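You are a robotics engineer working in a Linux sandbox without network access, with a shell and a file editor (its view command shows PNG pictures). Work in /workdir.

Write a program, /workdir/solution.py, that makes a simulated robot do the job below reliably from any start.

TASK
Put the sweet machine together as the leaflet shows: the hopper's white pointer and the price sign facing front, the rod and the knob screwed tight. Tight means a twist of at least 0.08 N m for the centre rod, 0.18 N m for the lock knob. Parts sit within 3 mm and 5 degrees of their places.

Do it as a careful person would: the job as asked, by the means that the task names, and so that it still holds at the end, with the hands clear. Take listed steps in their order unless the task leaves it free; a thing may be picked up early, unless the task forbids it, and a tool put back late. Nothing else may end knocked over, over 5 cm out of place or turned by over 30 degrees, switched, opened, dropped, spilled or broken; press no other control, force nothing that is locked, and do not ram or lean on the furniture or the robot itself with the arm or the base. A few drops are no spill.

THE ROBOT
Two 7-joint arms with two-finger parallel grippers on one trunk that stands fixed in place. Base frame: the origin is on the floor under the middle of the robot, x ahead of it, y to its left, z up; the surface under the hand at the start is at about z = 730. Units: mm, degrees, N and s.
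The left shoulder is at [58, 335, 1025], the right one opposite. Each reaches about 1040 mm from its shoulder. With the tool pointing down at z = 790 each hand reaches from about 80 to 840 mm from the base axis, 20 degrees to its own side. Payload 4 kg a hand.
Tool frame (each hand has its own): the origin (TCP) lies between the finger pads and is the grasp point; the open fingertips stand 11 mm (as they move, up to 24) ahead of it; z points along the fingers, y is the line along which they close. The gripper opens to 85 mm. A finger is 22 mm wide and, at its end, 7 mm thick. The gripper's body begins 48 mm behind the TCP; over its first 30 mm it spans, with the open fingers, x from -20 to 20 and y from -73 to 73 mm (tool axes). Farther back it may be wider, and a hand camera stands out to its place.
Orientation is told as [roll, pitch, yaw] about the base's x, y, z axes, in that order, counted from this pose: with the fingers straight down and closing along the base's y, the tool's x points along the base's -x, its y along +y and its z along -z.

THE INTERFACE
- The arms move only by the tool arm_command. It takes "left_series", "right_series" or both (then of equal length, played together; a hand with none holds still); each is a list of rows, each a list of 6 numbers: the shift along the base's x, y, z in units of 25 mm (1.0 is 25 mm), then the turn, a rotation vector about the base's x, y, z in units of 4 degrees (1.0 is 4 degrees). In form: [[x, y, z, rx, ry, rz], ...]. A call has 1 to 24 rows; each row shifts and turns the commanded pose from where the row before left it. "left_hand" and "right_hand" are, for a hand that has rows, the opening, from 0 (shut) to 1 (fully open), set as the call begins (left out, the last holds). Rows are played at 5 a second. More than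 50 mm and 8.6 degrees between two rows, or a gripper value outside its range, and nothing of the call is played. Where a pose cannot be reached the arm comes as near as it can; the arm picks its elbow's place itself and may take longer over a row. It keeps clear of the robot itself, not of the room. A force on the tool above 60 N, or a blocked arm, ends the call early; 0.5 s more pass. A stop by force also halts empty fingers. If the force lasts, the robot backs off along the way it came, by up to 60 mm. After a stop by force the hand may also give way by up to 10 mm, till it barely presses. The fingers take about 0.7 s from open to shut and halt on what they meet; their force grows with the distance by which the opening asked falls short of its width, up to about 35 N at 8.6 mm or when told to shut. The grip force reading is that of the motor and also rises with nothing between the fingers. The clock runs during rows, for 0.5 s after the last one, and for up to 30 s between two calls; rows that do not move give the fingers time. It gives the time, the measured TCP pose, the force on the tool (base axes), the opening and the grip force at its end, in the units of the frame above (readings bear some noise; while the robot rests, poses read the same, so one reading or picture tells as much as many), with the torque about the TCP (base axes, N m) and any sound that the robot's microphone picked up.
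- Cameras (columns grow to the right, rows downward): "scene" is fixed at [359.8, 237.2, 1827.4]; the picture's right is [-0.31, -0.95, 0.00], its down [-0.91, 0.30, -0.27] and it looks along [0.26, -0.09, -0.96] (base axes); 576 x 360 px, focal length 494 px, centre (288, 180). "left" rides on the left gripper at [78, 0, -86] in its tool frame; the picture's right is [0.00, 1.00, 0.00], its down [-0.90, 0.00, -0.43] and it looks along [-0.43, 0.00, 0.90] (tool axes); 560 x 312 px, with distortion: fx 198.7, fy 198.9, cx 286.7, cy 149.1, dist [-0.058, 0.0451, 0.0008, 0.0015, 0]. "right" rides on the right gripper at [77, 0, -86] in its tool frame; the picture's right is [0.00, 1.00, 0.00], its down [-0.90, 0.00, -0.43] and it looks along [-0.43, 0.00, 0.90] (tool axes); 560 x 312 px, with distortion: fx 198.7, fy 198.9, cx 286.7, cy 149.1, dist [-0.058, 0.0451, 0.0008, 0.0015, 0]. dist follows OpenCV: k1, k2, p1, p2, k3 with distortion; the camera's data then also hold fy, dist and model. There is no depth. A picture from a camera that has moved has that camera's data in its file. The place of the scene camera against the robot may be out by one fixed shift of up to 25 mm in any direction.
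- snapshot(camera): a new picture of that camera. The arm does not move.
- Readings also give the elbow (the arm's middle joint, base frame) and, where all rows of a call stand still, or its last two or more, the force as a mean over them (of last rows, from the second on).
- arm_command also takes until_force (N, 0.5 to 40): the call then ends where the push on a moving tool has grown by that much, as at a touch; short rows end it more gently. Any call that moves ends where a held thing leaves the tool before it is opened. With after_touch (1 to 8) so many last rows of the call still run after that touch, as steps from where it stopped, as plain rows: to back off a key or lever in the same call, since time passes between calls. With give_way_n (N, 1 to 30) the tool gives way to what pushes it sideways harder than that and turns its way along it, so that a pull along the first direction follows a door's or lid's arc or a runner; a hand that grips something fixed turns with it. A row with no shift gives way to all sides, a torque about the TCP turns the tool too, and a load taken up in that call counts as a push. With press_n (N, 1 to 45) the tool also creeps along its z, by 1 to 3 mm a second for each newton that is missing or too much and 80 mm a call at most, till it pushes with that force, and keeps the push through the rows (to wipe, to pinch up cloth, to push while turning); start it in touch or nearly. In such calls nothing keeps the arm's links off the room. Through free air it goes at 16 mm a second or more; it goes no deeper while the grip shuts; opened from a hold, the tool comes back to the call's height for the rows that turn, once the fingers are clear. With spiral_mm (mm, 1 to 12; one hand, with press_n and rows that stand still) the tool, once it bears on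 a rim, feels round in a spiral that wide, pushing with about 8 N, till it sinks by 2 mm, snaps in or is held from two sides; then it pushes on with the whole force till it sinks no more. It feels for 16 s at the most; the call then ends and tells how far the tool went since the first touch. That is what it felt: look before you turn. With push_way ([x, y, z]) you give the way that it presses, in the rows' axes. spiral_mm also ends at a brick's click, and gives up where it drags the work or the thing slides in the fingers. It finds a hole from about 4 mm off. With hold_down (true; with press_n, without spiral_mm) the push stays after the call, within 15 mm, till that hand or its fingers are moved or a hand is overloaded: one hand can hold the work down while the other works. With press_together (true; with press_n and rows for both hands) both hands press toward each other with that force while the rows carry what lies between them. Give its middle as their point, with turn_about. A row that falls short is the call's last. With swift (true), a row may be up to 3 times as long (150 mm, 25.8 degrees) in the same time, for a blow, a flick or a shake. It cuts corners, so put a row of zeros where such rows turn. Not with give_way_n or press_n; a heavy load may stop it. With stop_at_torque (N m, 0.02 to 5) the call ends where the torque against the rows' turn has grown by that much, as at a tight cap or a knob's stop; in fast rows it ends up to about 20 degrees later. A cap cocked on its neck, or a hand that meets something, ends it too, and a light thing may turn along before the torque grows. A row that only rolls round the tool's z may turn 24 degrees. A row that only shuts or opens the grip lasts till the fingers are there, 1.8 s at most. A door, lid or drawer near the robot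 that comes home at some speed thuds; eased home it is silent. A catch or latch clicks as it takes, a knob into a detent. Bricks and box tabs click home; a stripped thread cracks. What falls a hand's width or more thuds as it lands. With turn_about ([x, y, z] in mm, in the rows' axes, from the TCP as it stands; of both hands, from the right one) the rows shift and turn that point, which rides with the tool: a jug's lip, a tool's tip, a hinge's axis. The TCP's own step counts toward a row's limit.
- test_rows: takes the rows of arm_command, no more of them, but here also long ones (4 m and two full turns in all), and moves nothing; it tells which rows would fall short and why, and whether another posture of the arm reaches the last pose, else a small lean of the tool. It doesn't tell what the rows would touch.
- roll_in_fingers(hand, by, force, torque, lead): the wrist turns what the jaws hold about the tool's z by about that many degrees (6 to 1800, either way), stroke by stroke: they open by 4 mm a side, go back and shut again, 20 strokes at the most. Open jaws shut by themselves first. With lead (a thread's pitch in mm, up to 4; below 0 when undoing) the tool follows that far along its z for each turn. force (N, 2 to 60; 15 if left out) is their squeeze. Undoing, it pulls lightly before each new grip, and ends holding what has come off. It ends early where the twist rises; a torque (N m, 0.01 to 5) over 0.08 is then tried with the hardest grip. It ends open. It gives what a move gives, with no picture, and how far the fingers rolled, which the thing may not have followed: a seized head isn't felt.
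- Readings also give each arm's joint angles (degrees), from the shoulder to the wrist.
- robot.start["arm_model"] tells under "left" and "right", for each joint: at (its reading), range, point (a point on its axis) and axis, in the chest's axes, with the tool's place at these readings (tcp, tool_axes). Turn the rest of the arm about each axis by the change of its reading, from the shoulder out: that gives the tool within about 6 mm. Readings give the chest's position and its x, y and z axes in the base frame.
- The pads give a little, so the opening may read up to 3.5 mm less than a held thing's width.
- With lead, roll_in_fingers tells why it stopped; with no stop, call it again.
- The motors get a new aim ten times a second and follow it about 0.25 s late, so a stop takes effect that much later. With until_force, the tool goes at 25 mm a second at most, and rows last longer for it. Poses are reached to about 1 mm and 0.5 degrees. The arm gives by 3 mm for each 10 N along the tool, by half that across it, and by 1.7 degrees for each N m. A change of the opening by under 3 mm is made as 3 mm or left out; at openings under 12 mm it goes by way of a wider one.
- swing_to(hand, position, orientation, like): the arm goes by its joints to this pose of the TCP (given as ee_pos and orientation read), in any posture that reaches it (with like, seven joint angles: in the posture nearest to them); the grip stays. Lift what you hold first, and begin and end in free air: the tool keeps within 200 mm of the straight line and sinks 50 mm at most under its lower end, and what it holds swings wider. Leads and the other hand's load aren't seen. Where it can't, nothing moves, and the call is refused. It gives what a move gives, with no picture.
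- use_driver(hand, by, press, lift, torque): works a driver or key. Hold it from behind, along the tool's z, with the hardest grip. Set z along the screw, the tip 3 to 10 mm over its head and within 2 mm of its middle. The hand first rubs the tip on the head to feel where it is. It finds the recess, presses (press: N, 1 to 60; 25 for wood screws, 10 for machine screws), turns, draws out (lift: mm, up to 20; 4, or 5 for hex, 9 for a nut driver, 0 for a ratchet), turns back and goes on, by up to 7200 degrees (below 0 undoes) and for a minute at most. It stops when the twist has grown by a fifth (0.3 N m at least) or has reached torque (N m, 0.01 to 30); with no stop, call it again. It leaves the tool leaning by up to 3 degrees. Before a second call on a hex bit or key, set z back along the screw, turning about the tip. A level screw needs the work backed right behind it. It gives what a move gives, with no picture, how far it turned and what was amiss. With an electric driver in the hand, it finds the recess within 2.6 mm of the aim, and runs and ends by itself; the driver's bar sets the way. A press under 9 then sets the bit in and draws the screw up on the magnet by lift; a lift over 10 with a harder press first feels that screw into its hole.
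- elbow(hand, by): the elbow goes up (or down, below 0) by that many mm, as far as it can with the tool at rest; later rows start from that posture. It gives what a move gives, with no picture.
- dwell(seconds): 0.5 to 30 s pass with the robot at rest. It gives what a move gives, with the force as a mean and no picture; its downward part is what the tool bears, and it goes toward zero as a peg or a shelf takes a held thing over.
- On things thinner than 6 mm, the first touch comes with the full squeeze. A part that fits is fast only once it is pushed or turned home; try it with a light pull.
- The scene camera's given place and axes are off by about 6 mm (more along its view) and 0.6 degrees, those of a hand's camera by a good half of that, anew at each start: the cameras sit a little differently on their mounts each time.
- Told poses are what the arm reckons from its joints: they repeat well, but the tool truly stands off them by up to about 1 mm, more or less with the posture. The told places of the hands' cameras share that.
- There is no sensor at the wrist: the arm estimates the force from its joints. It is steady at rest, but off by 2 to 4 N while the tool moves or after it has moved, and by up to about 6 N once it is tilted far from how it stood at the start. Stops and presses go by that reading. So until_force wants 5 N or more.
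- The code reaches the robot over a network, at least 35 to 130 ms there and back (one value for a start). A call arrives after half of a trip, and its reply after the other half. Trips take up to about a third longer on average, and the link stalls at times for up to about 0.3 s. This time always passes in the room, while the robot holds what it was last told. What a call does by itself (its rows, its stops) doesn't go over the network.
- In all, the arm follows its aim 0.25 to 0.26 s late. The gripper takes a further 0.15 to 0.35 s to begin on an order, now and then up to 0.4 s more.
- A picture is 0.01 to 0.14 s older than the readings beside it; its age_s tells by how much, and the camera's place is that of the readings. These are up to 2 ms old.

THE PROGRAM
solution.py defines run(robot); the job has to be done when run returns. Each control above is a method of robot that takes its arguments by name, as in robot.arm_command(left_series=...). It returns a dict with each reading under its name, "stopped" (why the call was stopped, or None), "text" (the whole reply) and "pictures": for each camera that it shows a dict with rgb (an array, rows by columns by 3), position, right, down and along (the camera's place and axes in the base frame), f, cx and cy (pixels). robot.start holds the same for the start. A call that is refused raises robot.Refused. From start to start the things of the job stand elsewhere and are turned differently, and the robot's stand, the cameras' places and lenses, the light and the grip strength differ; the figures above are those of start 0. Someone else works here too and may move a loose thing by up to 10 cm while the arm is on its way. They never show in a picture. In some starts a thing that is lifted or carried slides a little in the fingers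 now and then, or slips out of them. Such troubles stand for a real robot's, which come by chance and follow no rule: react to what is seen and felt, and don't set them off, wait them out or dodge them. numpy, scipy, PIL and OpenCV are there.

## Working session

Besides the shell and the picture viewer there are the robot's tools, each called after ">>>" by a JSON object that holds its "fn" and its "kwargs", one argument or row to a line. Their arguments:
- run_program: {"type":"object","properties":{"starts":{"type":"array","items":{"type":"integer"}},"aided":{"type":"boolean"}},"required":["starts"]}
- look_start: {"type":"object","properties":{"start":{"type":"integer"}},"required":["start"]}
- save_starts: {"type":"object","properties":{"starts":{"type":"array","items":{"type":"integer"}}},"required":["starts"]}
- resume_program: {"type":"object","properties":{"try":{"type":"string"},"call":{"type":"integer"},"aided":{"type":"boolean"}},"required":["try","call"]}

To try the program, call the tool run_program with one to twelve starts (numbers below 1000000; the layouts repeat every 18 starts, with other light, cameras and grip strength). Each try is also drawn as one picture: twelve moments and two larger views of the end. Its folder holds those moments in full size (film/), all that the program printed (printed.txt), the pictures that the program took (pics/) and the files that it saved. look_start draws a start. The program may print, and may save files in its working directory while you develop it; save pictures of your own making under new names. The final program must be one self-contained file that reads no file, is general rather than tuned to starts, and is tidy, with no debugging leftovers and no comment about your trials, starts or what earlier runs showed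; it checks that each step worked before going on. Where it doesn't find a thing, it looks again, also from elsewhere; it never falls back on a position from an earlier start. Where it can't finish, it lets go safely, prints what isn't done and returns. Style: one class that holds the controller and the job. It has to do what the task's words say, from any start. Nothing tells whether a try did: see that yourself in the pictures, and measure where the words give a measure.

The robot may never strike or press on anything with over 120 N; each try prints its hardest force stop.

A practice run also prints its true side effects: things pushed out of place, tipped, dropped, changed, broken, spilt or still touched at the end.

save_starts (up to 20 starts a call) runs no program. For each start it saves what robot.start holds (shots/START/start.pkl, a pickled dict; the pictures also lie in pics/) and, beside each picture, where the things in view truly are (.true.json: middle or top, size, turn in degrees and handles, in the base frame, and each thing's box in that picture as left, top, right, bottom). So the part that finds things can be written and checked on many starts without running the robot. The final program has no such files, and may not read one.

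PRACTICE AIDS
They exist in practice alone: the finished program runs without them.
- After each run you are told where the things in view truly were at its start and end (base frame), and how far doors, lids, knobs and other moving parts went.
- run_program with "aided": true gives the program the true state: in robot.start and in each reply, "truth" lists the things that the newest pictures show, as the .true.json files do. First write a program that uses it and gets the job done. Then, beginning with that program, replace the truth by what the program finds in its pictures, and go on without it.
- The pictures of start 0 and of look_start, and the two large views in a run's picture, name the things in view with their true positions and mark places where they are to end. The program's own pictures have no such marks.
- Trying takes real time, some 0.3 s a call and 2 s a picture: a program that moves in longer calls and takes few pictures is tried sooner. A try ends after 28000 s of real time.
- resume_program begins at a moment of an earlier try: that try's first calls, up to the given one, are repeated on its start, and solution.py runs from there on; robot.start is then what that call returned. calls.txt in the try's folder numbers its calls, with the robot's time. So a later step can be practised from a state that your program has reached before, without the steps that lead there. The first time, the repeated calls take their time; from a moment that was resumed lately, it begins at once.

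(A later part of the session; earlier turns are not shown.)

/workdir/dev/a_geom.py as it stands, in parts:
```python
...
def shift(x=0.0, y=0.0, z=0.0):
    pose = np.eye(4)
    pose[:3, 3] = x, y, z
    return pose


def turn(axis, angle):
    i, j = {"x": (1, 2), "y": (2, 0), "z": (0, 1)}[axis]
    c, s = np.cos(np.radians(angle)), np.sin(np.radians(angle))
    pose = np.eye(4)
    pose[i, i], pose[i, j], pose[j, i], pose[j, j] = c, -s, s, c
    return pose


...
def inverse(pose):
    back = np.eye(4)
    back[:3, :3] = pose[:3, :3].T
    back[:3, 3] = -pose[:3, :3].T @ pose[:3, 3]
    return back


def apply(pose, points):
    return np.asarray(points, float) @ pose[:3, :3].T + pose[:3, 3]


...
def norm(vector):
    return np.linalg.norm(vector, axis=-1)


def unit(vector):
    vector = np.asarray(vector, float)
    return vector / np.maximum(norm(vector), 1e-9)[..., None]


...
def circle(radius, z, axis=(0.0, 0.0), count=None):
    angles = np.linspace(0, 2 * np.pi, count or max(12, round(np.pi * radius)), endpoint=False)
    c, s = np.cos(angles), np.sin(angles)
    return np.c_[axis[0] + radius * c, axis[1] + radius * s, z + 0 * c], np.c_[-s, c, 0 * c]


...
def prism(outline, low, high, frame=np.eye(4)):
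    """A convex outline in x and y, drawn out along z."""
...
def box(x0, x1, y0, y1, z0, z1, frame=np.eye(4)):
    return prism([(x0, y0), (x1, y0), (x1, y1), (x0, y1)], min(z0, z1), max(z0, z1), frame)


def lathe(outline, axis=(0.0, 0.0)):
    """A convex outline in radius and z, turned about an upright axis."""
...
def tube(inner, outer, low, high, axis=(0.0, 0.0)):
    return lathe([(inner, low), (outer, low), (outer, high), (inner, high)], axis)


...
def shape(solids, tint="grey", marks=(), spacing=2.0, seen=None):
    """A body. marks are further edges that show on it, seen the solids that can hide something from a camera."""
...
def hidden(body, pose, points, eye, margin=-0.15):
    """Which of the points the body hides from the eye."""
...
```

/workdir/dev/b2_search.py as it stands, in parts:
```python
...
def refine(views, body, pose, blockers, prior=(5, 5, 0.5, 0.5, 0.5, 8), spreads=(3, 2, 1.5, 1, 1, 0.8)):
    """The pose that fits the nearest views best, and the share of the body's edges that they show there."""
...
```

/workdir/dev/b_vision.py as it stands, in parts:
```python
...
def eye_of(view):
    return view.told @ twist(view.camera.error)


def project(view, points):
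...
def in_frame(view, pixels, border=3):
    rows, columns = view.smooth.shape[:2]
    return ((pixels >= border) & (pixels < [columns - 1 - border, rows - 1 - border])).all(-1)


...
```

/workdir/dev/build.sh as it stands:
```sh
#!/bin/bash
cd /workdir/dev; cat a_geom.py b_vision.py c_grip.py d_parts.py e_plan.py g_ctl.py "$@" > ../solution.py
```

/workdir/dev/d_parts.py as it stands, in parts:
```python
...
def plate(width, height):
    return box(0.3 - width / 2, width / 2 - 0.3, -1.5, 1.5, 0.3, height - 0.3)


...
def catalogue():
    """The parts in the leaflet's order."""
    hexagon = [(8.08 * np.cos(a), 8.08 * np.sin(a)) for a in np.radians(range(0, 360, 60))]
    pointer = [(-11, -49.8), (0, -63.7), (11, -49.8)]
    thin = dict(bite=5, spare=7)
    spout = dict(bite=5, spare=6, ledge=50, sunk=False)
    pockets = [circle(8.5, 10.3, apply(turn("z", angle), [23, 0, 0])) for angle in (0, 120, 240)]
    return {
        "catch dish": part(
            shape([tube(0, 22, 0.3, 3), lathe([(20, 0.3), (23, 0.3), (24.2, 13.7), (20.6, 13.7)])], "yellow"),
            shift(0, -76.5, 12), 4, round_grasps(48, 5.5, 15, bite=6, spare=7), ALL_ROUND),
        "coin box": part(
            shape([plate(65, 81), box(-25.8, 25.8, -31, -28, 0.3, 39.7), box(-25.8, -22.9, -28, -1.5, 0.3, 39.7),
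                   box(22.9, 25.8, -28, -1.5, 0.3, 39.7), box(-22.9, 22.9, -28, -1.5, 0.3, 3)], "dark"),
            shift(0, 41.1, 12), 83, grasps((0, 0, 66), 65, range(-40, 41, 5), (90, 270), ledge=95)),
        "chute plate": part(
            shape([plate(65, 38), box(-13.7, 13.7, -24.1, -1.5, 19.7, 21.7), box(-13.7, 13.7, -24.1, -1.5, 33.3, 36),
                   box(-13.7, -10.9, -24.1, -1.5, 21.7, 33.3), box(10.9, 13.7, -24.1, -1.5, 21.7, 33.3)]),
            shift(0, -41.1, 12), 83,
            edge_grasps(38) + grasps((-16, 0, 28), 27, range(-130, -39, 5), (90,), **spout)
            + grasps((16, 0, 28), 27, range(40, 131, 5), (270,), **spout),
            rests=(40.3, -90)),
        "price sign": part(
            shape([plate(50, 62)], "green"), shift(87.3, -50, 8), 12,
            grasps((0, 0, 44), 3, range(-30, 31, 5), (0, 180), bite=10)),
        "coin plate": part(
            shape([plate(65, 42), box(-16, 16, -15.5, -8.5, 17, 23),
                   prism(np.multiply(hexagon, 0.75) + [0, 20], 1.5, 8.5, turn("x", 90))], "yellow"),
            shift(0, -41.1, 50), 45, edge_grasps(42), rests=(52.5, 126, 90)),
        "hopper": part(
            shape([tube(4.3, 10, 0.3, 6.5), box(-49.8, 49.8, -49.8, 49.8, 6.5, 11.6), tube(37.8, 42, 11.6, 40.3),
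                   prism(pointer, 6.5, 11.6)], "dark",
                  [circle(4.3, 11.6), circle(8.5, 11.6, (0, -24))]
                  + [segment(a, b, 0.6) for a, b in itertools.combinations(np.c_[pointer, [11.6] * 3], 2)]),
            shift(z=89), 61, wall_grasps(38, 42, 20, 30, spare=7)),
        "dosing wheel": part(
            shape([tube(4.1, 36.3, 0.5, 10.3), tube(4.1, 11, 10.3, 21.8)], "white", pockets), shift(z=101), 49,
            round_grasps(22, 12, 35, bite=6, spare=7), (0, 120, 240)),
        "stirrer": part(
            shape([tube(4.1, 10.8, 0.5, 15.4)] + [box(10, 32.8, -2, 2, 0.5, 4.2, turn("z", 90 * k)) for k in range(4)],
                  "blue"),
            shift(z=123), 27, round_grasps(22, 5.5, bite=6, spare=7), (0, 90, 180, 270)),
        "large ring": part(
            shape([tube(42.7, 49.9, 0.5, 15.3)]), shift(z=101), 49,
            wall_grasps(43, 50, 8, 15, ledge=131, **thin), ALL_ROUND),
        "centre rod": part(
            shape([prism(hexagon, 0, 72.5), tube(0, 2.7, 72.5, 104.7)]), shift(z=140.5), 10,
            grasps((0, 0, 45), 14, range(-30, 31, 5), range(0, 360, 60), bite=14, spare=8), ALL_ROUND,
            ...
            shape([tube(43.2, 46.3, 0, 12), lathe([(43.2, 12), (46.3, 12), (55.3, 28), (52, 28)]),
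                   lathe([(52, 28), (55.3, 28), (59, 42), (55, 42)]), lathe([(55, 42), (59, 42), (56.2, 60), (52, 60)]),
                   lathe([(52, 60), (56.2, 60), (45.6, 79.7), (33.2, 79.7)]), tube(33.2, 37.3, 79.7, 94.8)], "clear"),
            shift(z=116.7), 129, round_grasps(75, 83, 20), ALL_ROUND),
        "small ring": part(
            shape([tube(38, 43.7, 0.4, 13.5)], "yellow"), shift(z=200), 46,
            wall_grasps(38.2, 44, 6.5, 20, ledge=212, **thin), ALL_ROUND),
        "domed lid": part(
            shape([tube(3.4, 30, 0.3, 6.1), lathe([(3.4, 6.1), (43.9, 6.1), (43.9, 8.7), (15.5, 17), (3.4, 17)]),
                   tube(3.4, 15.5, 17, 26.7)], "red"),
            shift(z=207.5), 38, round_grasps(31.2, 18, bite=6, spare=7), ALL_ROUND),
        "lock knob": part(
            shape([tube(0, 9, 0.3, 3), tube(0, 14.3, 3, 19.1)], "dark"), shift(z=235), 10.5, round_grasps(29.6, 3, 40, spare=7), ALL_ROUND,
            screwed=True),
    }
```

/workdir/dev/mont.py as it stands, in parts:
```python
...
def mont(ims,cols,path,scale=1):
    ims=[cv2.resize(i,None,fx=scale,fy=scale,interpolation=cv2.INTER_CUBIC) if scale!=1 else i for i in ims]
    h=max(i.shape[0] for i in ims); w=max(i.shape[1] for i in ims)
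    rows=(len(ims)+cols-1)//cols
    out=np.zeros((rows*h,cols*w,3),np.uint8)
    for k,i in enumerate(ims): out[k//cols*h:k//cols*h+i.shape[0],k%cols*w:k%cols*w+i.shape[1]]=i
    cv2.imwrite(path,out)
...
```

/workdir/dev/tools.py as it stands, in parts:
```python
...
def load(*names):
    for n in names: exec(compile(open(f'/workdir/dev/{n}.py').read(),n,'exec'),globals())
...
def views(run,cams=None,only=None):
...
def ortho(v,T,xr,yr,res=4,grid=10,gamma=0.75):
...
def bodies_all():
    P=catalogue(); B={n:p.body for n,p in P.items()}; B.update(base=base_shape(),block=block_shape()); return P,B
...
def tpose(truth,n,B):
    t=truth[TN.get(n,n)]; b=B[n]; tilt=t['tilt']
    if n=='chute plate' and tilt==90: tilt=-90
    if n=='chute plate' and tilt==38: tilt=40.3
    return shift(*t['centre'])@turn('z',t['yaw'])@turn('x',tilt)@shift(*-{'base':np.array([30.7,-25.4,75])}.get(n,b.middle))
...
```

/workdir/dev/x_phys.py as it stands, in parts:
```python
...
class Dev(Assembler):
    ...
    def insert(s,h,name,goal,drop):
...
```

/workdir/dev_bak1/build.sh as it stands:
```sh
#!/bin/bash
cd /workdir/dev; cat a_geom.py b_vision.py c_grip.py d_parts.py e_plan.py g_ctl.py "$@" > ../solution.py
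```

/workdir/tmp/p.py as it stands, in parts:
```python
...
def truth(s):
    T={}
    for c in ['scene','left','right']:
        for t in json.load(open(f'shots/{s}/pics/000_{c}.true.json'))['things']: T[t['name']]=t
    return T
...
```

```bash
cd /workdir; cat dev/x_phys.py dev/x_run.py; cat dev/tools.py; cat tmp/ed.py
```

```text
import pickle, os, time
LOG=open('log.txt','w',buffering=1)
def log(*a): print(*a,file=LOG)
class Dev(Assembler):
    def __init__(s, robot):
        s.fails=0; s.ncall=0; s.T={}
        if 'arm_model' not in robot.start: robot.start['arm_model']=pickle.load(open('/workdir/shots/0/start.pkl','rb'))['arm_model']
        if 'left_ee_pos' not in robot.start: robot.start.update(robot.dwell(seconds=0.5))
        Assembler.__init__(s,robot)
        s.take_truth(robot.start)
    def take_truth(s,r):
        for t in r.get('truth') or []: s.T[{'sweet machine base':'base','parts block':'block'}.get(t['name'],t['name'])]=t
    def call(s,control,**a):
        r=Assembler.call(s,control,**a); s.ncall+=1
        if control=='snapshot': s.take_truth(r)
        h=a.get('hand') or a.get('camera') or ('left' if 'left_series' in a else 'right')
        extra={k:v for k,v in r.items() if not k.startswith(('left_','right_','chest')) and k not in('text','pictures','truth','t','stopped','taken') and 'joints allow' not in k}
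        opts={k:v for k,v in a.items() if not k.endswith('series')}
        if control not in('snapshot','dwell'):
            log(f"   #{s.ncall} t={s.state['t']} {control} n={len(a.get(h+'_series',[]))} {opts} -> {s.state[h+'_ee_pos']} F{s.state[h+'_contact_force']} M{s.state[h+'_moment']} o={s.state[h+'_opening']} q={[int(x) for x in s.state[h+'_joint angles']]} {(r['stopped'] or '')[:90]} {({k:v for k,v in extra.items() if not k.startswith('stop')}) or ''}")
        s.reply=r
        return r
    def look(s,hand,tag=''):
        v=Assembler.look(s,hand)
        pic=dict(s.reply['pictures'][hand]); pic.update(cam=hand,tag=tag,truth=s.reply.get('truth'),state={k:v for k,v in s.state.items() if k not in('pictures','text','truth','arm_model')},
            poses=dict(s.poses),seated=dict(s.seated),held=s.held and dict(vars(s.held),grasp=None),call=s.ncall)
        s.keep(pic)
        return v
    def keep(s,pic):
        with open('shots.pkl','ab') as f: pickle.dump(pic,f)
    def tpose(s,n):
        t=s.T[n]; b=s.bodies[n]; tilt=t['tilt']
        if n=='chute plate' and tilt==90: tilt=-90
        return shift(*t['centre'])@turn('z',t['yaw'])@turn('x',tilt)@shift(*-(b.low+b.high)/2)
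    def rel(s,n):
        t=s.T[n]; p=s.parts[n]; B=s.poses['base']
        return f"{n}: off {np.round(apply(inverse(B@p.seat),t['centre'])-p.middle,1)} yaw {wrap(t['yaw']-heading(B[:2,0])):.0f} tilt {t['tilt']}"
    def begin(s):
        for n in s.bodies: s.poses[n]=s.tpose(n)
        s.bodies['leaflet']=shape([prism([(0,0),(193,0),(140,265)],-210,210,np.array([[1,0,0,0],[0,0,1,0],[0,1,0,0],[0,0,0,1.]]))],spacing=10)
        s.poses['leaflet']=shift(s.poses['base'][0,3]+100,s.poses['base'][1,3]+20,730)
        s.table=cv2.convexHull(np.array([s.poses[n][:2,3] for n in s.parts],np.float32))
        for h in HANDS:
            pic=dict(s.robot.start['pictures'][h]); pic.update(cam=h,tag='start',truth=s.robot.start.get('truth'),state={k:v for k,v in s.state.items() if k not in('pictures','text','truth','arm_model')}); s.keep(pic)
        s.park('right')
        for h in HANDS:
            sg=1 if h=='left' else -1
            for x,y in((520,440),(700,330),(480,220),(660,90),(480,-40))[:5]:
                s.travel(h,within_reach(s.arms[h],shift(x,sg*y-60*(sg<0),TABLE)@turn('z',90*sg)@turn('y',18)@DOWN@shift(*-(CAMERA+430*SIGHT)))); s.look(h,'survey')
            vs=s.viewpoints(h,apply(s.poses['base'],[20,-25,40]),260); chosen=[vs[0]]
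            for _ in range(3): chosen.append(max(vs,key=lambda v:min(abs(wrap(v.facing-c.facing)) for c in chosen)-8*v.cost))
            chosen.sort(key=lambda v:to_coordinates(s.arms[h],v.pose)[5])
            for v in chosen: s.travel(h,v.pose); s.look(h,'cal')
    def carry(s,name):
        p=s.parts[name]
        r=plan(s.arms,p,s.poses[name],s.poses['base']@p.seat,s.free_spots(name),s.obstacles(name))
        if r is None: raise Trouble('no plan')
        h,g=r.hand,r.grasp
        log('PLAN',name,h,'legs',r.legs,'drop',r.drop,'call',s.ncall)
        s.travel(h,s.poses[name]@r.approach@shift(z=-STANDOFF),85)
        s.look(h,'hover '+name); old=s.poses[name]
        for n in list(s.poses):
            if n in s.T and n not in('base','leaflet') and norm(s.tpose(n)[:3,3]-s.poses[n][:3,3])>8: print('MOVED',n,'while going for',name,np.round(s.poses[n][:3,3]),np.round(s.tpose(n)[:3,3]),round(wrap(s.T[n]['yaw']-heading(s.poses[n][:2,0])))); s.poses[n]=s.tpose(n)
        if s.poses[name] is not old: return
        s.poses[name]=s.tpose(name)
        if p.turns is ALL_ROUND and name!='centre rod': s.poses[name]=shift(*s.poses[name][:3,3])@turn('z',s.yaw0)
        at=s.poses[name]@r.approach
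        s.grip(h,g.opening); s.glide(h,at@shift(z=-25)); s.rest(h)
        s.glide(h,at,step=5,until_force=10)
        s.rest(h); s.settle(h,at,0.7)
        if abs(s.grip(h,0)-g.width)>4: raise Trouble('grip')
        s.held=Record(name=name,hand=h,offset=inverse(g.pose),grasp=g); del s.poses[name]
        s.glide(h,shift(z=LIFT)@at,step=10)
        s.look(h,'lifted '+name); log('  inhand truth',s.T[name]['centre'],s.T[name]['yaw'],s.T[name]['tilt'],'expected',np.round(apply(s.tool(h)@s.held.offset,p.middle),1))
        rise=p.entry if r.final else 20
        goal=r.target@g.pose
        s.travel(h,shift(z=rise+HOVER)@goal)
        s.look(h,'over '+name)
        if s.opening(h)<g.width-4: log('LOST',name,s.T[name]); raise Trouble('lost')
        err=np.array(s.T[name]['centre'])-apply(s.tool(h)@s.held.offset,p.middle); log('  err',np.round(err,1),s.T[name]['yaw'],s.T[name]['tilt'],'want yaw',round(heading(r.target[:2,0])))
        goal=shift(*-err)@goal
        if r.final: s.insert(h,name,goal,r.drop)
        else: s.glide(h,shift(z=6)@goal,step=10); s.glide(h,shift(z=-2)@goal,step=1,until_force=6)
        if r.final and p.screwed: s.look(h,'on '+name); log('  on',s.rel(name)); s.screw(h)
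        s.grip(h,g.opening); s.held=None
        if r.final: s.glide(h,shift(z=max(rise-r.drop,25)+HOVER)@s.aims[h],step=15); s.seated[name]=inverse(s.poses['base'])@r.target
        else: s.glide(h,s.aims[h]@shift(z=-50),step=15); s.poses[name]=r.target
        s.look(h,'after '+name)
        if r.final and (norm(apply(inverse(s.poses['base']@p.seat),s.T[name]['centre'])-p.middle)>2.5 or s.T[name]['tilt']>3): print('BAD',s.rel(name))
        if norm(err)>2: print('slid',name,np.round(err,1))
        s.poses['base']=s.tpose('base')
        if r.final: log('  RESULT',s.rel(name),'base',s.T['base']['centre'],s.T['base']['yaw'])
        else: log('  staged',s.T[name]['centre'],s.T[name]['yaw'],s.T[name]['tilt'],'want',np.round(apply(r.target,p.middle),1),round(heading(r.target[:2,0])))
        return r.final
    def insert(s,h,name,goal,drop):
        p=s.parts[name]; end=shift(z=drop)@goal
        s.settle(h,shift(z=p.entry+4)@goal)
        if name in('centre rod','lock knob'):
            for k in range(3):
                s.glide(h,end,step=1,until_force=6); left=s.tool(h)[2,3]-end[2,3]; log('  left',left)
                if left<p.entry-2: return
                s.play(h,[s.aims[h]]*2,press_n=8,spiral_mm=3,push_way=[0,0,-1]); end[:2,3]=s.aims[h][:2,3]
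            raise Trouble('stuck')
        for k in range(4):
            stop=s.glide(h,shift(z=-2*(drop==0))@end,step=2.5,until_force=7)
            left=s.tool(h)[2,3]-end[2,3]; log('  left',round(left,1))
            if left<2.5: return
            s.look(h,'stuck '+name); log('  stuck',s.rel(name))
            s.play(h,[s.aims[h]]*2,press_n=9,spiral_mm=3,push_way=[0,0,-1])
            end[:2,3]=s.aims[h][:2,3]
        raise Trouble('stuck')
    def save(s):
        pickle.dump({k:getattr(s,k) for k in('poses','seated','aims','working','table','cameras','T','ncall','held')}|{'leaflet':s.bodies['leaflet'],'arms':s.arms},open(f'state{s.ncall}.pkl','wb')); log('SAVED',s.ncall)
    def restore(s,path):
        d=pickle.load(open(path,'rb')); s.bodies['leaflet']=d.pop('leaflet'); vars(s).update(d)
    def job(s,names):
        for name in names:
            while name not in s.seated:
                s.yaw0=heading(s.poses[name][:2,0])
                try: s.carry(name)
                except Trouble as e:
                    h=s.working; print('TROUBLE',name,str(e)[:150],s.ncall); log('TROUBLE',name,e); s.fails+=1
                    if s.fails>4: return
                    s.aims[h]=s.tool(h); s.look(h,'trouble '+name); s.grip(h,min(85,s.opening(h)+15)); s.held=None
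                    s.glide(h,shift(z=max(0,1040-s.aims[h][2,3])/2)@s.aims[h]); s.grip(h,85); s.look(h,'trouble '+name)
                    s.park(h); s.take_truth(s.robot.snapshot(camera='scene'))
                    t=s.T[name]; print('   now',t['centre'],t['yaw'],t['tilt']); s.poses[name]=s.tpose(name)
                    if not any(abs(s.poses[name][2,2]-q[2,2])<0.1 and abs(apply(s.poses[name],s.parts[name].middle)[2]-apply(q,s.parts[name].middle)[2])<9 for q in s.parts[name].rests): return
        pass


def run(robot):
    np.set_printoptions(suppress=True); cv2.setNumThreads(1)
    d=Dev(robot); d.begin(); d.job(list(d.parts)); print('seated',len(d.seated),'cpu',round(time.process_time()))
import pickle,sys,os
sys.path.insert(0,'/workdir/dev')
from mont import mont
def load(*names):
    for n in names: exec(compile(open(f'/workdir/dev/{n}.py').read(),n,'exec'),globals())
load('a_geom','b_vision')
def tool_pose(state,h):
    T=shift(*state[h+'_ee_pos']); T[:3,:3]=Rotation.from_euler('xyz',state[h+'_orientation'],degrees=True).as_matrix(); return T@DOWN
def shots(run):
    S=[]
    with open(f'/workdir/runs/{run}/shots.pkl','rb') as f:
        while True:
            try: x=pickle.load(f)
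            except EOFError: return S
            S+=x if isinstance(x,list) else [x]
def views(run,cams=None,only=None):
    S=shots(run)
    cams=cams if cams is not None else {h:Record(error=np.zeros(7)) for h in('left','right','scene')}
    V=[]
    for s in S:
        if only and not s['tag'].startswith(only): continue
        v=make_view(s,cams[s['cam']]); v.tag=s['tag']; v.rgb=s['rgb']; v.truth={t['name']:t for t in s['truth'] or []}; v.hand=s['cam']; v.state=s['state']; v.shot=s
        if s['cam']!='scene':
            v.tool=tool_pose(s['state'],s['cam']); v.opening=s['state'][s['cam']+'_opening']
            if 'gripper_shape' in globals(): v.gripper=gripper_shape(round(v.opening))
        V.append(v)
    return V,cams
def overlay(v,items,sc=4,pad=12,crop=True,gamma=0.75,size=None):
    px=[project(v,apply(p,visible_edges(v,b,p,bl)[0])) for b,p,bl in items]
    allp=np.vstack(px)
    im=(255*(v.rgb[:,:,::-1]/255.)**gamma).astype(np.uint8)
    lo=np.zeros(2,int); hi=np.array(im.shape[1::-1])
    if crop and len(allp):
        lo=np.maximum(allp.min(0)-pad,0).astype(int); hi=np.minimum(allp.max(0)+pad,hi).astype(int)
    if size: sc=size/(hi-lo).max()
    im=cv2.resize(im[lo[1]:hi[1],lo[0]:hi[0]],None,fx=sc,fy=sc,interpolation=cv2.INTER_CUBIC)
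    cols=[(0,255,0),(255,0,255),(255,255,0),(0,165,255),(255,0,0),(0,0,255)]
    for k,P in enumerate(px):
        for p in ((P-lo+0.5)*sc-0.5): cv2.circle(im,(int(p[0]*8),int(p[1]*8)),8,cols[k%6],-1,cv2.LINE_AA,3)
    return im
def ortho(v,T,xr,yr,res=4,grid=10,gamma=0.75):
    X,Y=np.meshgrid(np.arange(xr[0],xr[1],1/res),np.arange(yr[1],yr[0],-1/res))
    px=project(v,apply(T,np.stack([X,Y,0*X],-1))).astype('f4')
    im=cv2.remap(v.rgb[:,:,::-1].copy(),px,None,cv2.INTER_CUBIC)
    im=(255*(np.clip(im,0,255)/255)**gamma).astype(np.uint8)
    if grid:
        for x in range(int(np.ceil(xr[0]/grid))*grid,int(xr[1]),grid):
            cv2.putText(im,str(x),(int((x-xr[0])*res)-8,10),0,0.33,(255,0,0),1)
            for y in range(int(np.ceil(yr[0]/grid))*grid,int(yr[1]),grid):
                cv2.drawMarker(im,(int((x-xr[0])*res),int((yr[1]-y)*res)),(0,255,0),cv2.MARKER_CROSS,5)
        for y in range(int(np.ceil(yr[0]/grid))*grid,int(yr[1]),grid): cv2.putText(im,str(y),(0,int((yr[1]-y)*res)+4),0,0.33,(255,0,0),1)
    return im
RUNS16=[f'016_start{s}' for s in (0,2,3,4,5,7,8,9,11,13,16,17)]
def bodies_all():
    P=catalogue(); B={n:p.body for n,p in P.items()}; B.update(base=base_shape(),block=block_shape()); return P,B
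TN={'base':'sweet machine base','block':'parts block'}
def tpose(truth,n,B):
    t=truth[TN.get(n,n)]; b=B[n]; tilt=t['tilt']
    if n=='chute plate' and tilt==90: tilt=-90
    if n=='chute plate' and tilt==38: tilt=40.3
    return shift(*t['centre'])@turn('z',t['yaw'])@turn('x',tilt)@shift(*-{'base':np.array([30.7,-25.4,75])}.get(n,b.middle))
def start_truth(run):
    import json
    s=int(run.split('start')[1])%18; T={}
    for c in ['scene','left','right']:
        for t in json.load(open(f'/workdir/shots/{s}/pics/000_{c}.true.json'))['things']: T[t['name']]=t
    return T
np.set_printoptions(suppress=True,precision=2,linewidth=170); cv2.setNumThreads(1)
def sub(path,a,b,cnt=1):
    s=open(path).read(); assert a in s,(path,a); open(path,'w').write(s.replace(a,b) if cnt==0 else s.replace(a,b,cnt))
def between(path,a,b,new):
    s=open(path).read(); i=s.index(a); j=s.index(b,i+1) if b else len(s); open(path,'w').write(s[:i]+new+s[j:])
```

```bash
cd /workdir; cat tmp/s1.py; echo ------; cat tmp/h1.py; echo ------; cat tmp/c1.py; echo -----; cat dev/bundle2.py; echo ----; cat dev/mont.py; echo; cat tmp/m.py; echo ---; cat tmp/p.py; ls runs; ls runs/016_start0
```

```text
import sys,time; sys.path.insert(0,'dev'); import tools; tools.load('b2_search','c_grip','d_parts','e_plan'); from tools import *
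P,B=bodies_all(); R=pickle.load(open('tmp/bundle.pkl','rb')); B['leaflet']=leaflet_shape()
for run in eval(sys.argv[1]):
    V,cams=views(run,only=('survey','start')); T=start_truth(run)
    t0=time.time()
    for h in('left','right'): cams[h].error=R[run]['cams'][h]
    sheets=[lay_out(v,WORKTOP,6.) for v in V]; known=[]; out=run[9:]+str(np.round([V[2].grain,V[-1].grain],1))
    for n in ['base','leaflet','block','hopper','domed lid','dosing wheel','catch dish','stirrer','lock knob','small ring','large ring','coin plate','coin box','globe','chute plate']:
        t0=time.time()
        if n=='block': sheets=None; sheets=[lay_out(v,WORKTOP,3.) for v in V]
        rests=P[n].rests if n in P else [shift(z=730)]; period=360/len(P[n].turns) if n in P else 360
        if period<20: period=1
        F=search(sheets,B[n],rests,period,known); sc,pose=F[0]; known.append((B[n],pose))
        if n=='leaflet': out+=f' leaflet {sc:.2f}/{max([s for s,p in F if norm(p[:3,3]-pose[:3,3])>25]+[0]):.2f}'; continue
        tp=tpose(T,n,B); d=difference(tp@shift(*B[n].middle),pose@shift(*B[n].middle)); ang=wrap(d[5],period) if norm(d[3:5])<10 else norm(d[3:])
        other=max([s for s,p in F if norm(apply(p,B[n].middle)-apply(pose,B[n].middle))>15]+[0]); alt=max([s for s,p in F if norm(apply(p,B[n].middle)-apply(pose,B[n].middle))<15 and abs(wrap(norm(difference(p,pose)[3:]),period))>10]+[0])
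        out+=f" |{n.split()[-1][:4] if n[-4:] not in('ring','late') else n[:5]} {sc*100:.0f}/{other*100:.0f}/{alt*100:.0f}"+(f" BAD {d[:3]} {ang:.0f}" if norm(d[:3])>3 or abs(ang)>4 and n!='coin plate' else '')+(f' {time.time()-t0:.1f}s' if len(eval(sys.argv[1]))==1 else '')
    print(out,flush=True)
import resource; print('MB',resource.getrusage(0).ru_maxrss//1024)
------
import sys,time; sys.path.insert(0,'dev'); import tools; tools.load('b2_search','c_grip','d_parts','e_plan'); from tools import *
import collections
P,B=bodies_all(); R=pickle.load(open('tmp/bundle.pkl','rb'))
def inhand(v,body,off,prior,spreads):
    pl=lambda x:[v.tool@twist(x)@off]
    x,sh,C=fit([(v,body,())],pl,prior,spreads); return twist(x)@off,sh,x,C
res=collections.defaultdict(list); ims=collections.defaultdict(list)
for run in eval(sys.argv[1]):
    V,cams=views(run,only=('lifted','over','after'))
    for h in('left','right'): cams[h].error=R[run]['cams'][h]
    base=R[run]['poses']['base']; seated={}
    for v in V:
        kind,n=v.tag.split(' ',1); st=v.shot['seated']
        if kind=='after':
            if n in st: seated[n]=st[n]
            continue
        if n not in v.truth or v.opening<2 or norm(apply(v.tool@v.shot['held']['offset'],B[n].middle)-v.truth[n]['centre'])>12: continue
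        off0=v.shot['held']['offset']; best=None
        for z,ry in((0,0),(4,0),(8,0),(3,6),(3,-6)):
            x0=np.array([0,0,z,0,ry,0.]); pr=np.array([3,.7,3,1.5,4,1.5])
            off,sh,x,C=inhand(v,B[n],twist(x0)@off0,pr,(4,3,2,1.5,1,1,.8,.8)); 
            if best is None or sh>best[1]+.02: best=off,sh,difference(off0,off),C
        off,sh,x,C=best
        e=apply(v.tool@off,B[n].middle)-v.truth[n]['centre']
        if kind=='lifted' or 'sweet machine base' not in v.truth: continue
        tb=tpose(v.truth,'base',B)
        if norm(tb[:2,3]-base[:2,3])>2.5 or abs(wrap(heading(tb[:2,0])-heading(base[:2,0])))>1.5: base=shift(*tb[:2,3],730)@turn('z',heading(tb[:2,0]))
        if norm((v.tool@off)[:2,3]-(base@P[n].seat)[:2,3])>15: continue
        items=[(B['base'],np.eye(4))]+[(B[m],q) for m,q in seated.items()]
        S=[(v,b,[(B[n],v.tool@off)]+[(o,base@w) for o,w in items if o is not b]) for b,q in items]
        y,sm,Cm=fit(S,lambda y:[base@twist([*y[:3],0,0,y[3]])@q for b,q in items],[1.5,1.5,.7,.7],(3,2,1.5,1,1,.8,.8))
        m=base@twist([*y[:3],0,0,y[3]]); eb=m[:3,3]-[*tb[:2,3],730]
        rel=(e-eb)@v.tool[:3,:3]; relh=(e-eb)*[1,1,0]; ax=unit(np.r_[v.tool[:2,0],0]); ay=np.cross(UP,ax)
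        res[n].append((run[9:],sh,sm,relh@ax,relh@ay,e[2],np.degrees(np.arccos(min(1,(v.tool@off)[2,2]))),v.truth[n]['tilt']))
        ims[n].append(overlay(v,[(B[n],v.tool@off,())]+[(s[1],m@q,s[2]) for s,(b,q) in zip(S,items)][:0]+[(s[1],m@q,s[2]) for s,(b,q) in zip(S,items)],size=410,pad=5))
for n,L in res.items():
    a=np.array([l[1:] for l in L]); print(f'{n:13s} share {a[:,0].mean():.2f} mach {a[:,1].mean():.2f} along {np.round(a[:,2],1)} across {np.round(a[:,3],1)} z {a[:,4].mean():.1f}~{a[:,4].std():.1f} dtilt {np.abs(a[:,5]-a[:,6]).round(0).astype(int)}')
pickle.dump(dict(ims),open('tmp/ims.pkl','wb'))
mont([L[0] for L in ims.values()],5,'tmp/m.png')
------
import sys,time; sys.path.insert(0,'dev'); import tools; tools.load('c_grip','d_parts','e_plan'); from tools import *
P,B=bodies_all()
for run in RUNS16[:int(sys.argv[1])]:
    V,cams=views(run,only=('cal','survey','start')); T=start_truth(run)
    base=tpose(T,'base',B); base[2,3]=730
    g=shift(2,-2)@base@turn('z',1.5)
    def place(x):
        cams['left'].error=x[3:10]; cams['right'].error=x[10:17]
        return [g@shift(*x[:2])@turn('z',x[2])]*len(V)
    t0=time.time()
    x,q,C=fit([(v,B['base'],()) for v in V],place,[10,10,5]+[2,2,5,.4,.4,.4,.3]*2,spreads=(4,4,3,3,2,2,1.5,1.5,1,1,.8,.8))
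    print(run,np.round(q,2),difference(base,place(x)[0])[[0,1,5]],x[3:10],x[10:],round(time.time()-t0,1))
    if run==RUNS16[0]:
        print(np.sqrt(np.diag(C)))
        mont([overlay(v,[(B['base'],place(x)[0],())],size=420) for v in V if v.tag=='cal'],4,'tmp/m.png')
-----
"""offline: shape corrections from in-hand pictures with truth as prior"""
import sys; sys.path.insert(0,'/workdir/dev'); from bundle import *
R=pickle.load(open('/workdir/tmp/bundle.pkl','rb'))
allk={}; Ns=np.zeros((300,300)); gs=np.zeros(300); ims={}; res=collections.defaultdict(list)
for run in RUNS16:
    V,cams=views(run,only=('lifted','over'))
    for h in('left','right'): cams[h].error=R[run]['cams'][h]
    for v in V:
        n=v.tag.split(' ',1)[1]; b=B[n]
        if n not in v.truth or v.opening<2: continue
        p0=v.tool@v.shot['held']['offset']; e=v.truth[n]['centre']-apply(p0,b.middle)
        if norm(e)>2.5: continue
        p0=shift(*e*0.6)@p0; prior=np.array([.5,.5,.5,1,1,1]); x=np.zeros(6); c=apply(p0,b.middle)
        pts,tan=visible_edges(v,b,p0)
        for spread in(2,1.5,1.2,1,1):
            pose=shift(*c)@twist(x)@shift(*-c)@p0; X=apply(pose,pts)
            px,nr,steps,con,ln=edge_profiles(v,X,tan@pose[:3,:3].T,np.ceil(2.5*spread)); off,tr=nearest_edges(steps,con,spread)
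            J=np.stack([((project(v,X+e*.02)-px)*nr).sum(1)/.02 for e in np.eye(3)],1); A=np.c_[J,np.cross(X-c,J)*np.pi/180]; W=tr*np.minimum(ln,1); W*=30/max(W.sum(),30)
            N=(A.T*W)@A+np.diag(prior**-2.); g=(A.T*W)@off-x/prior**2; x=x+np.linalg.solve(N,g)
        D=np.zeros((len(X),300))
        for r,(ks,j) in enumerate(zip(keys_of(n,b,pts,tan),J@pose[:3,:3])):
            for k,d in ks: D[r,allk.setdefault(k,len(allk))]+=d@j
        C=(D.T*W)@A; Ni=np.linalg.inv(N); Ns+=(D.T*W)@D-C@Ni@C.T; gs+=(D.T*W)@off-C@Ni@g
        res[n].append(x[:3]@v.tool[:3,:3])
        if v.tag.startswith('lifted') and len(ims.setdefault(n,[]))<2: ims[n].append(overlay(v,[(b,pose,())],size=330,pad=6))
n=len(allk); N=Ns[:n,:n]+np.eye(n); d=np.linalg.solve(N,gs[:n])*1.2; sd=np.sqrt(np.diag(np.linalg.inv(N)))
for name in P:
    print(name,len(res[name]),np.mean(res[name],0).round(1),':',' '.join(f"{k[1]}{k[2]}{'@'+str(k[3]) if k[3] not in('','o') else ''}:{d[i]:+.2f}"+('?' if sd[i]>.25 else '') for k,i in sorted(allk.items(),key=lambda e:str(e[0][1])+f'{e[0][2]:>8}') if k[0]==name and sd[i]<.6))
mont([i for n in('catch dish','chute plate','price sign','coin plate','centre rod','globe','lock knob','coin box') for i in ims[n]][:15],5,'/workdir/tmp/m.png')
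----
import sys,pickle,cv2,numpy as np
def mont(ims,cols,path,scale=1):
    ims=[cv2.resize(i,None,fx=scale,fy=scale,interpolation=cv2.INTER_CUBIC) if scale!=1 else i for i in ims]
    h=max(i.shape[0] for i in ims); w=max(i.shape[1] for i in ims)
    rows=(len(ims)+cols-1)//cols
    out=np.zeros((rows*h,cols*w,3),np.uint8)
    for k,i in enumerate(ims): out[k//cols*h:k//cols*h+i.shape[0],k%cols*w:k%cols*w+i.shape[1]]=i
    cv2.imwrite(path,out)
if __name__=='__main__':
    S=pickle.load(open(sys.argv[1]+'/shots.pkl','rb'))
    idx=eval(sys.argv[2]) if len(sys.argv)>2 else range(len(S))
    cols=int(sys.argv[3]) if len(sys.argv)>3 else 3
    sc=float(sys.argv[4]) if len(sys.argv)>4 else 1
    flip=len(sys.argv)>5
    ims=[]
    for i in idx:
        im=S[i]['rgb'][:,:,::-1].copy()
        if flip: im=im[::-1,::-1].copy()
        im=cv2.resize(im,None,fx=sc,fy=sc,interpolation=cv2.INTER_CUBIC)
        cv2.putText(im,f"{i} {S[i]['tag']}",(4,16),0,0.55,(255,0,255),2); ims.append(im)
    mont(ims,cols,'tmp/m.png')

import sys; sys.path.insert(0,'dev'); import tools; from tools import *
ims=[]
for a in sys.argv[1:]:
    run,pat,sl=(a.split('/')+[':'])[:3]
    L=[(i,s) for i,s in enumerate(shots(run)) if any(s['tag'].startswith(p) for p in pat.split(','))]
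    for i,s in eval('L['+sl+']'):
        im=s['rgb'][:,:,::-1].copy(); cv2.putText(im,f"{run[4:]} {i} {s['tag']}",(3,12),0,0.45,(0,255,255),1); ims.append(im)
mont(ims,3,'tmp/m.png')
---
import sys,json,time; sys.path.insert(0,'dev'); import tools; tools.load('c_grip','d_parts','e_plan'); from tools import *
PARTS=catalogue()
BASE=shape(base_solids()); BLOCK=shape(block_solids())
def tpose(t,mid):
    tilt=t['tilt']
    if t['name']=='chute plate' and tilt==90: tilt=-90
    if t['name']=='chute plate' and tilt==38: tilt=40.3
    return shift(*t['centre'])@turn('z',t['yaw'])@turn('x',tilt)@shift(*-mid)
def truth(s):
    T={}
    for c in ['scene','left','right']:
        for t in json.load(open(f'shots/{s}/pics/000_{c}.true.json'))['things']: T[t['name']]=t
    return T
from scipy.spatial import Delaunay
for s in (eval(sys.argv[1]) if len(sys.argv)>1 else range(18)):
    T=truth(s); st=pickle.load(open(f'shots/{s}/start.pkl','rb'))
    arms={h:make_arm(st['arm_model'][h],st['chest position']) for h in('left','right')}
    B=tpose(T['sweet machine base'],(BASE.low+BASE.high)/2); K=tpose(T['parts block'],(BLOCK.low+BLOCK.high)/2)
    poses={n:tpose(T[n],p.middle) for n,p in PARTS.items()}
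    hull=Delaunay([q[:2,3] for q in poses.values()])
    print('start',s,np.round(B[:2,3]),T['sweet machine base']['yaw'])
    for n,p in PARTS.items():
        for leg in range(4):
            obs=[(BASE,B),(BLOCK,K)]+[(PARTS[m].body,q) for m,q in poses.items() if m!=n]
            G=np.array([(x,y,TABLE+5) for x in range(300,800,15) for y in range(-550,450,15)],float); G=G[hull.find_simplex(G[:,:2])>=0]
            free=np.min([distance(b.solids,apply(inverse(q),G)) for b,q in obs],0)-norm((p.body.high-p.body.low)[:2])/2
            spots=[]
            for _ in range(4):
                i=np.argmax(np.minimum(free,70)-norm(G[:,:2]-[480,-100])/20)
                if free[i]<20: break
                spots.append(G[i,:2]); free[norm(G-G[i])<120]=0
            t0=time.time(); r=plan(arms,p,poses[n],B@p.seat,spots,obs); dt=time.time()-t0
            if r is None: print('  ',n,'NO PLAN',round(dt,1)); break
            a=poses[n]@r.grasp.pose; b=shift(z=r.drop)@r.target@r.grasp.pose
            f=lambda x:(round(np.degrees(np.arccos(min(1,-x[2,2])))),*[int(v) for v in np.array(posture(arms[r.hand],x))[[0,2,3]]])
            if r.legs>1 or leg>0 or f(a)[0]>0 or f(b)[0]>0 or dt>3: print('  ',n,r.hand,'legs',r.legs,f(a),f(b),'drop',round(r.drop),np.round(r.target[:2,3]),round(dt,1))
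            poses[n]=r.target
            if r.final: break
        poses[n]=B@p.seat
002_start1
003_start15
004_start12
005_start11
006_start4
007_start2
008_start7
009_start1
010_start1
011_start1
012_start1
013_start1
014_start1
015_start0
015_start13
015_start16
015_start3
015_start5
015_start9
016_start0
016_start11
016_start13
016_start16
016_start17
016_start2
016_start3
016_start4
016_start5
016_start7
016_start8
016_start9
calls.txt
film
film.png
log.txt
pics
printed.txt
shots.pkl
solution.py
```

View /workdir/start0/pics/000_scene.png

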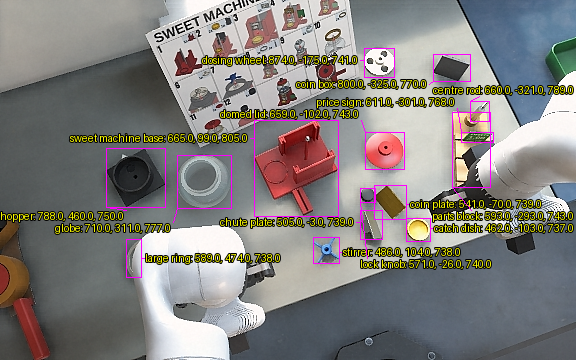

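```bash
cd /workdir; export OMP_NUM_THREADS=1; sed -i 's/b_vision.py c_grip/b_vision.py b2_search.py c_grip/' dev/build.sh
python - <<'E'
import sys; sys.path.insert(0,'tmp'); from ed import *
p='dev/d_parts.py'
sub(p,'shape([tube(0, 22, 0.3, 3), lathe([(20, 0.3), (23, 0.3), (24.2, 13.7), (20.6, 13.7)])], "yellow")','shape([tube(0, 22, 0.3, 3), tube(20.9, 23.9, 0.3, 13.8)], "yellow")')
sub(p,'''shape([plate(65, 81), box(-25.8, 25.8, -31, -28, 0.3, 39.7), box(-25.8, -22.9, -28, -1.5, 0.3, 39.7),
                   box(22.9, 25.8, -28, -1.5, 0.3, 39.7), box(-22.9, 22.9, -28, -1.5, 0.3, 3)], "dark")''','''shape([plate(65, 81.5), box(-25.8, 25.8, -31, -28, 0.5, 39.7), box(-25.8, -22.9, -28, -1.5, 0.5, 39.7),
                   box(22.9, 25.8, -28, -1.5, 0.5, 39.7), box(-22.9, 22.9, -28, -1.5, 0.5, 3)], "dark")''')
sub(p,'box(-13.7, 13.7, -24.1, -1.5, 33.3, 36)','box(-13.7, 13.7, -20, -1.5, 33.3, 35.7)')
sub(p,'box(-16, 16, -15.5, -8.5, 17, 23)','box(-16.7, 16.7, -15.3, -7.9, 17, 23)')
sub(p,'box(-49.8, 49.8, -49.8, 49.8, 6.5, 11.6), tube(37.8, 42, 11.6, 40.3)','box(-49.8, 49.8, -49.8, 49.8, 6.5, 11.8), tube(38, 42, 11.8, 40.6)')
sub(p,'prism(pointer, 6.5, 11.6)','prism(pointer, 6.5, 11.8)')
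sub(p,'circle(4.3, 11.6), circle(8.5, 11.6, (0, -24))','circle(4.3, 11.8), circle(8.5, 11.8, (0, -24))')
sub(p,'[11.6] * 3','[11.8] * 3')
sub(p,'tube(4.1, 36.3, 0.5, 10.3), tube(4.1, 11, 10.3, 21.8)','tube(4.3, 36.3, 0.5, 10.3), tube(4.3, 11, 10.3, 21.8)')
sub(p,'tube(4.1, 10.8, 0.5, 15.4)','tube(4.3, 10.8, 0.5, 15.4)')
sub(p,'''tube(3.4, 30, 0.3, 6.1), lathe([(3.4, 6.1), (43.9, 6.1), (43.9, 8.7), (15.5, 17), (3.4, 17)]),
                   tube(3.4, 15.5, 17, 26.7)''','''tube(3.6, 30, 0.3, 6.1), lathe([(3.6, 6.1), (44, 6.1), (44, 8.7), (15.5, 17), (3.6, 17)]),
                   tube(3.6, 15.5, 17, 26.7)''')
sub(p,'tube(0, 9, 0.3, 3), tube(0, 14.3, 3, 19.1)','tube(0, 9, 0.3, 2.3), tube(0, 14.2, 2.3, 19.1)')
E
cat > tmp/o.py <<'E'
import sys,time; sys.path.insert(0,'dev'); import tools; tools.load('b2_search','c_grip','d_parts','e_plan'); from tools import *
P,B=bodies_all(); R=pickle.load(open('tmp/bundle.pkl','rb'))
ims=[]
for run in RUNS16[:8]:
    V,cams=views(run,only=('survey','cal','hover','after'))
    for h in('left','right'): cams[h].error=R[run]['cams'][h]
    for n,k in(('price sign',2),('coin plate',1)):
        c=[]
        for v in V:
            if n not in v.truth: continue
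            p=tpose(v.truth,n,B); e=apply(inverse(p),eye_of(v)[:3,3])-B[n].middle
            if -unit(e)[1]>.2 and in_frame(v,project(v,apply(p,B[n].middle)),15) and not hidden(v.gripper,v.tool,apply(p,B[n].middle)[None],eye_of(v)[:3,3])[0]: c.append((-unit(e)[1]/norm(e)**2,v,p))
        for _,v,p in sorted(c,key=lambda a:-a[0])[:1]:
            ims.append(ortho(v,p@shift(0,-1.5)@turn('x',90),(-35,35),(-4,66),res=4))
mont(ims,6,'tmp/m.png')
E
python tmp/o.py
```

```text
(no output)
```

View /workdir/tmp/m.png

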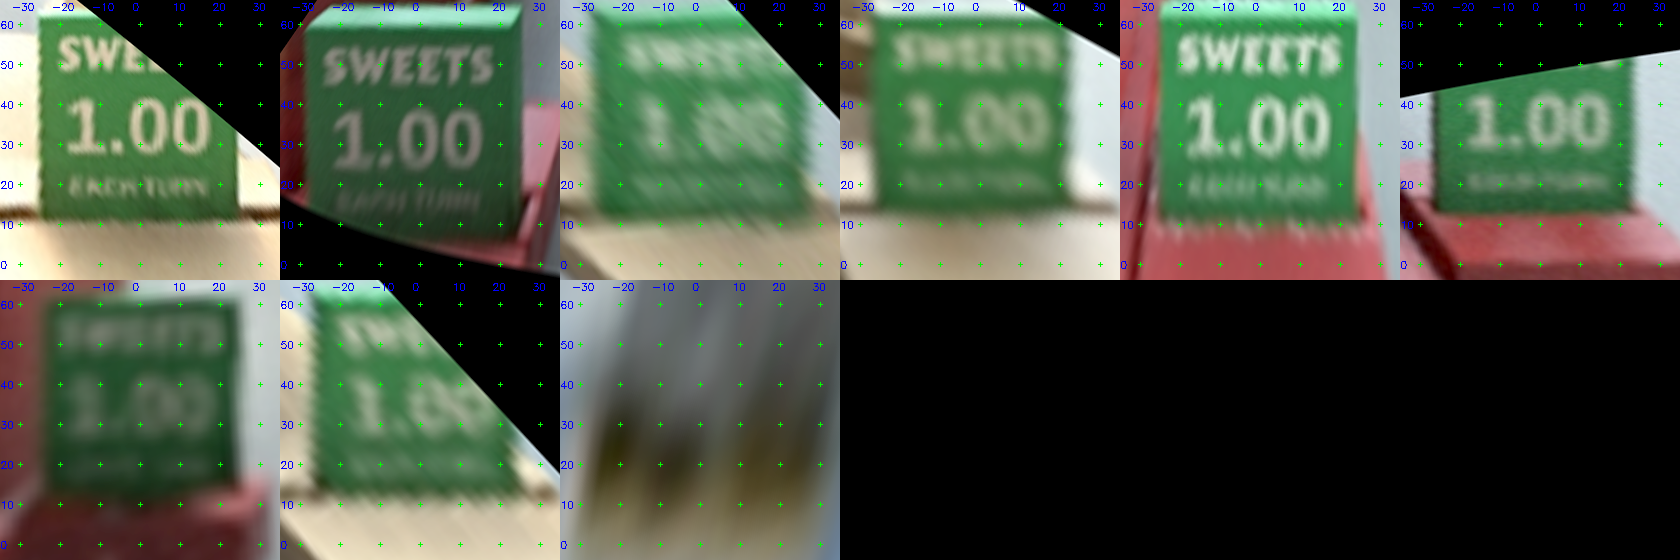

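```bash
cd /workdir; export OMP_NUM_THREADS=1
cat > tmp/o.py <<'E'
import sys,time; sys.path.insert(0,'dev'); import tools; tools.load('b2_search','c_grip','d_parts','e_plan'); from tools import *
P,B=bodies_all(); R=pickle.load(open('tmp/bundle.pkl','rb'))
ims=[];hs=[];c=[]
for run in RUNS16:
    V,cams=views(run,only=('over','after','survey'))
    for h in('left','right'): cams[h].error=R[run]['cams'][h]
    n='coin plate'
    for v in V:
        if n in v.truth and v.tag!='survey' and v.truth[n]['tilt']<10:
            p=tpose(v.truth,n,B); e=apply(inverse(p),eye_of(v)[:3,3])-B[n].middle
            if -unit(e)[1]>.2 and norm(e)<260 and v.tag.endswith(n):
                p,sh=refine([v],B[n],p,(),(1,1,.5,1,1,1))
                c.append((-unit(e)[1]/norm(e),ortho(v,p@shift(0,-1.5)@turn('x',90),(-35,35),(-4,46),res=4)))
    n='hopper'; p=R[run]['poses'].get(n)
    if p is not None:
        v=min([v for v in V if v.tag=='survey'],key=lambda v:norm(eye_of(v)[:3,3]-p[:3,3]))
        hs.append(ortho(v,p@shift(z=11.8),(-35,35),(-80,-30),res=4))
mont([i for _,i in sorted(c,key=lambda a:-a[0])[:6]]+hs[:12],6,'tmp/m.png')
E
python tmp/o.py
```

```text
(no output)
```

View /workdir/tmp/m.png

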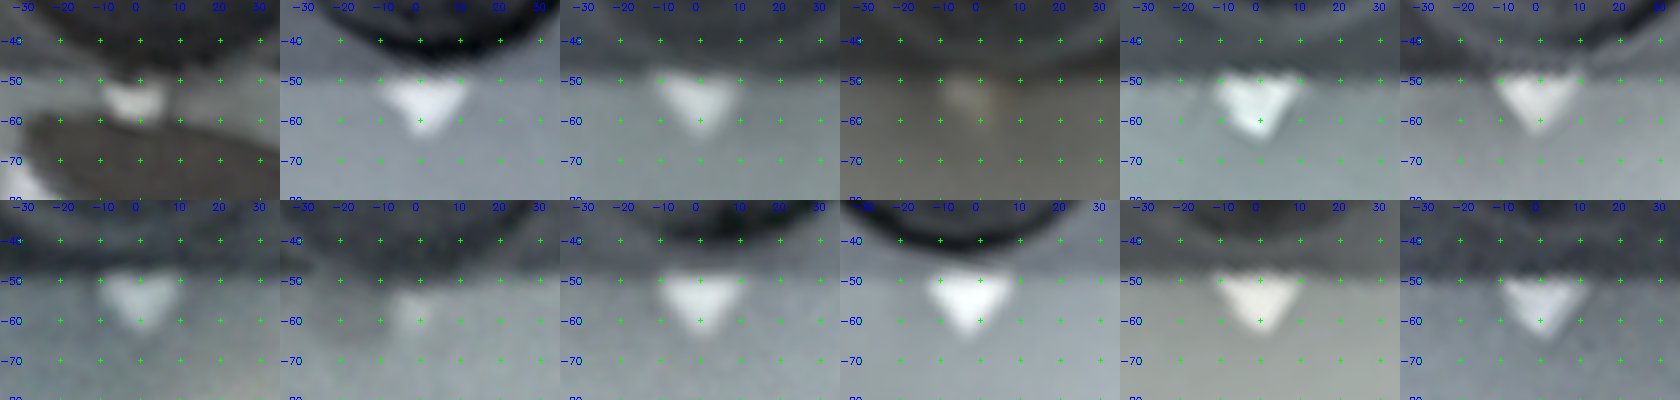

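```bash
cd /workdir; export OMP_NUM_THREADS=1
cat > tmp/o.py <<'E'
import sys,time; sys.path.insert(0,'dev'); import tools; tools.load('b2_search','c_grip','d_parts','e_plan'); from tools import *
P,B=bodies_all(); R=pickle.load(open('tmp/bundle.pkl','rb'))
c=[]
for run in RUNS16:
    V,cams=views(run,only=('over','after'))
    for h in('left','right'): cams[h].error=R[run]['cams'][h]
    n='coin plate'
    for v in V:
        if n in v.truth and v.truth[n]['tilt']<10:
            p=tpose(v.truth,n,B); e=apply(inverse(p),eye_of(v)[:3,3])-B[n].middle
            if -unit(e)[1]>.1 and norm(e)<400 and v.tag.endswith((n,'hopper')):
                p,sh=refine([v],B[n],p,(),(1,1,.5,1,1,1))
                im=ortho(v,p@shift(0,-1.5)@turn('x',90),(-35,35),(-4,46),res=4); cv2.putText(im,f"{run[9:]} {v.tag[:9]} {-unit(e)[1]:.2f} {norm(e):.0f}",(30,195),0,.45,(0,0,255),1)
                c.append((-unit(e)[1]/norm(e),im))
print(len(c))
mont([i for _,i in sorted(c,key=lambda a:-a[0])[:18]],6,'tmp/m.png')
E
python tmp/o.py; grep -h -A0 "PLAN coin plate" runs/016*/log.txt | head -30
```

```text
8
PLAN coin plate left legs 2 drop 0.0 call 209
--
PLAN coin plate right legs 1 drop 21.5 call 232
--
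PLAN coin plate left legs 2 drop 0.0 call 203
--
PLAN coin plate right legs 1 drop 21.5 call 227
--
PLAN coin plate right legs 2 drop 0.0 call 202
--
PLAN coin plate left legs 1 drop 21.5 call 224
--
PLAN coin plate right legs 2 drop 0.0 call 160
--
PLAN coin plate left legs 1 drop 21.5 call 183
--
PLAN coin plate left legs 2 drop 0.0 call 181
--
PLAN coin plate right legs 1 drop 21.5 call 205
--
PLAN coin plate left legs 2 drop 0.0 call 185
--
PLAN coin plate right legs 1 drop 21.5 call 208
--
PLAN coin plate right legs 3 drop 0.0 call 204
--
PLAN coin plate right legs 2 drop 0.0 call 227
--
PLAN coin plate left legs 1 drop 21.5 call 250
--
```

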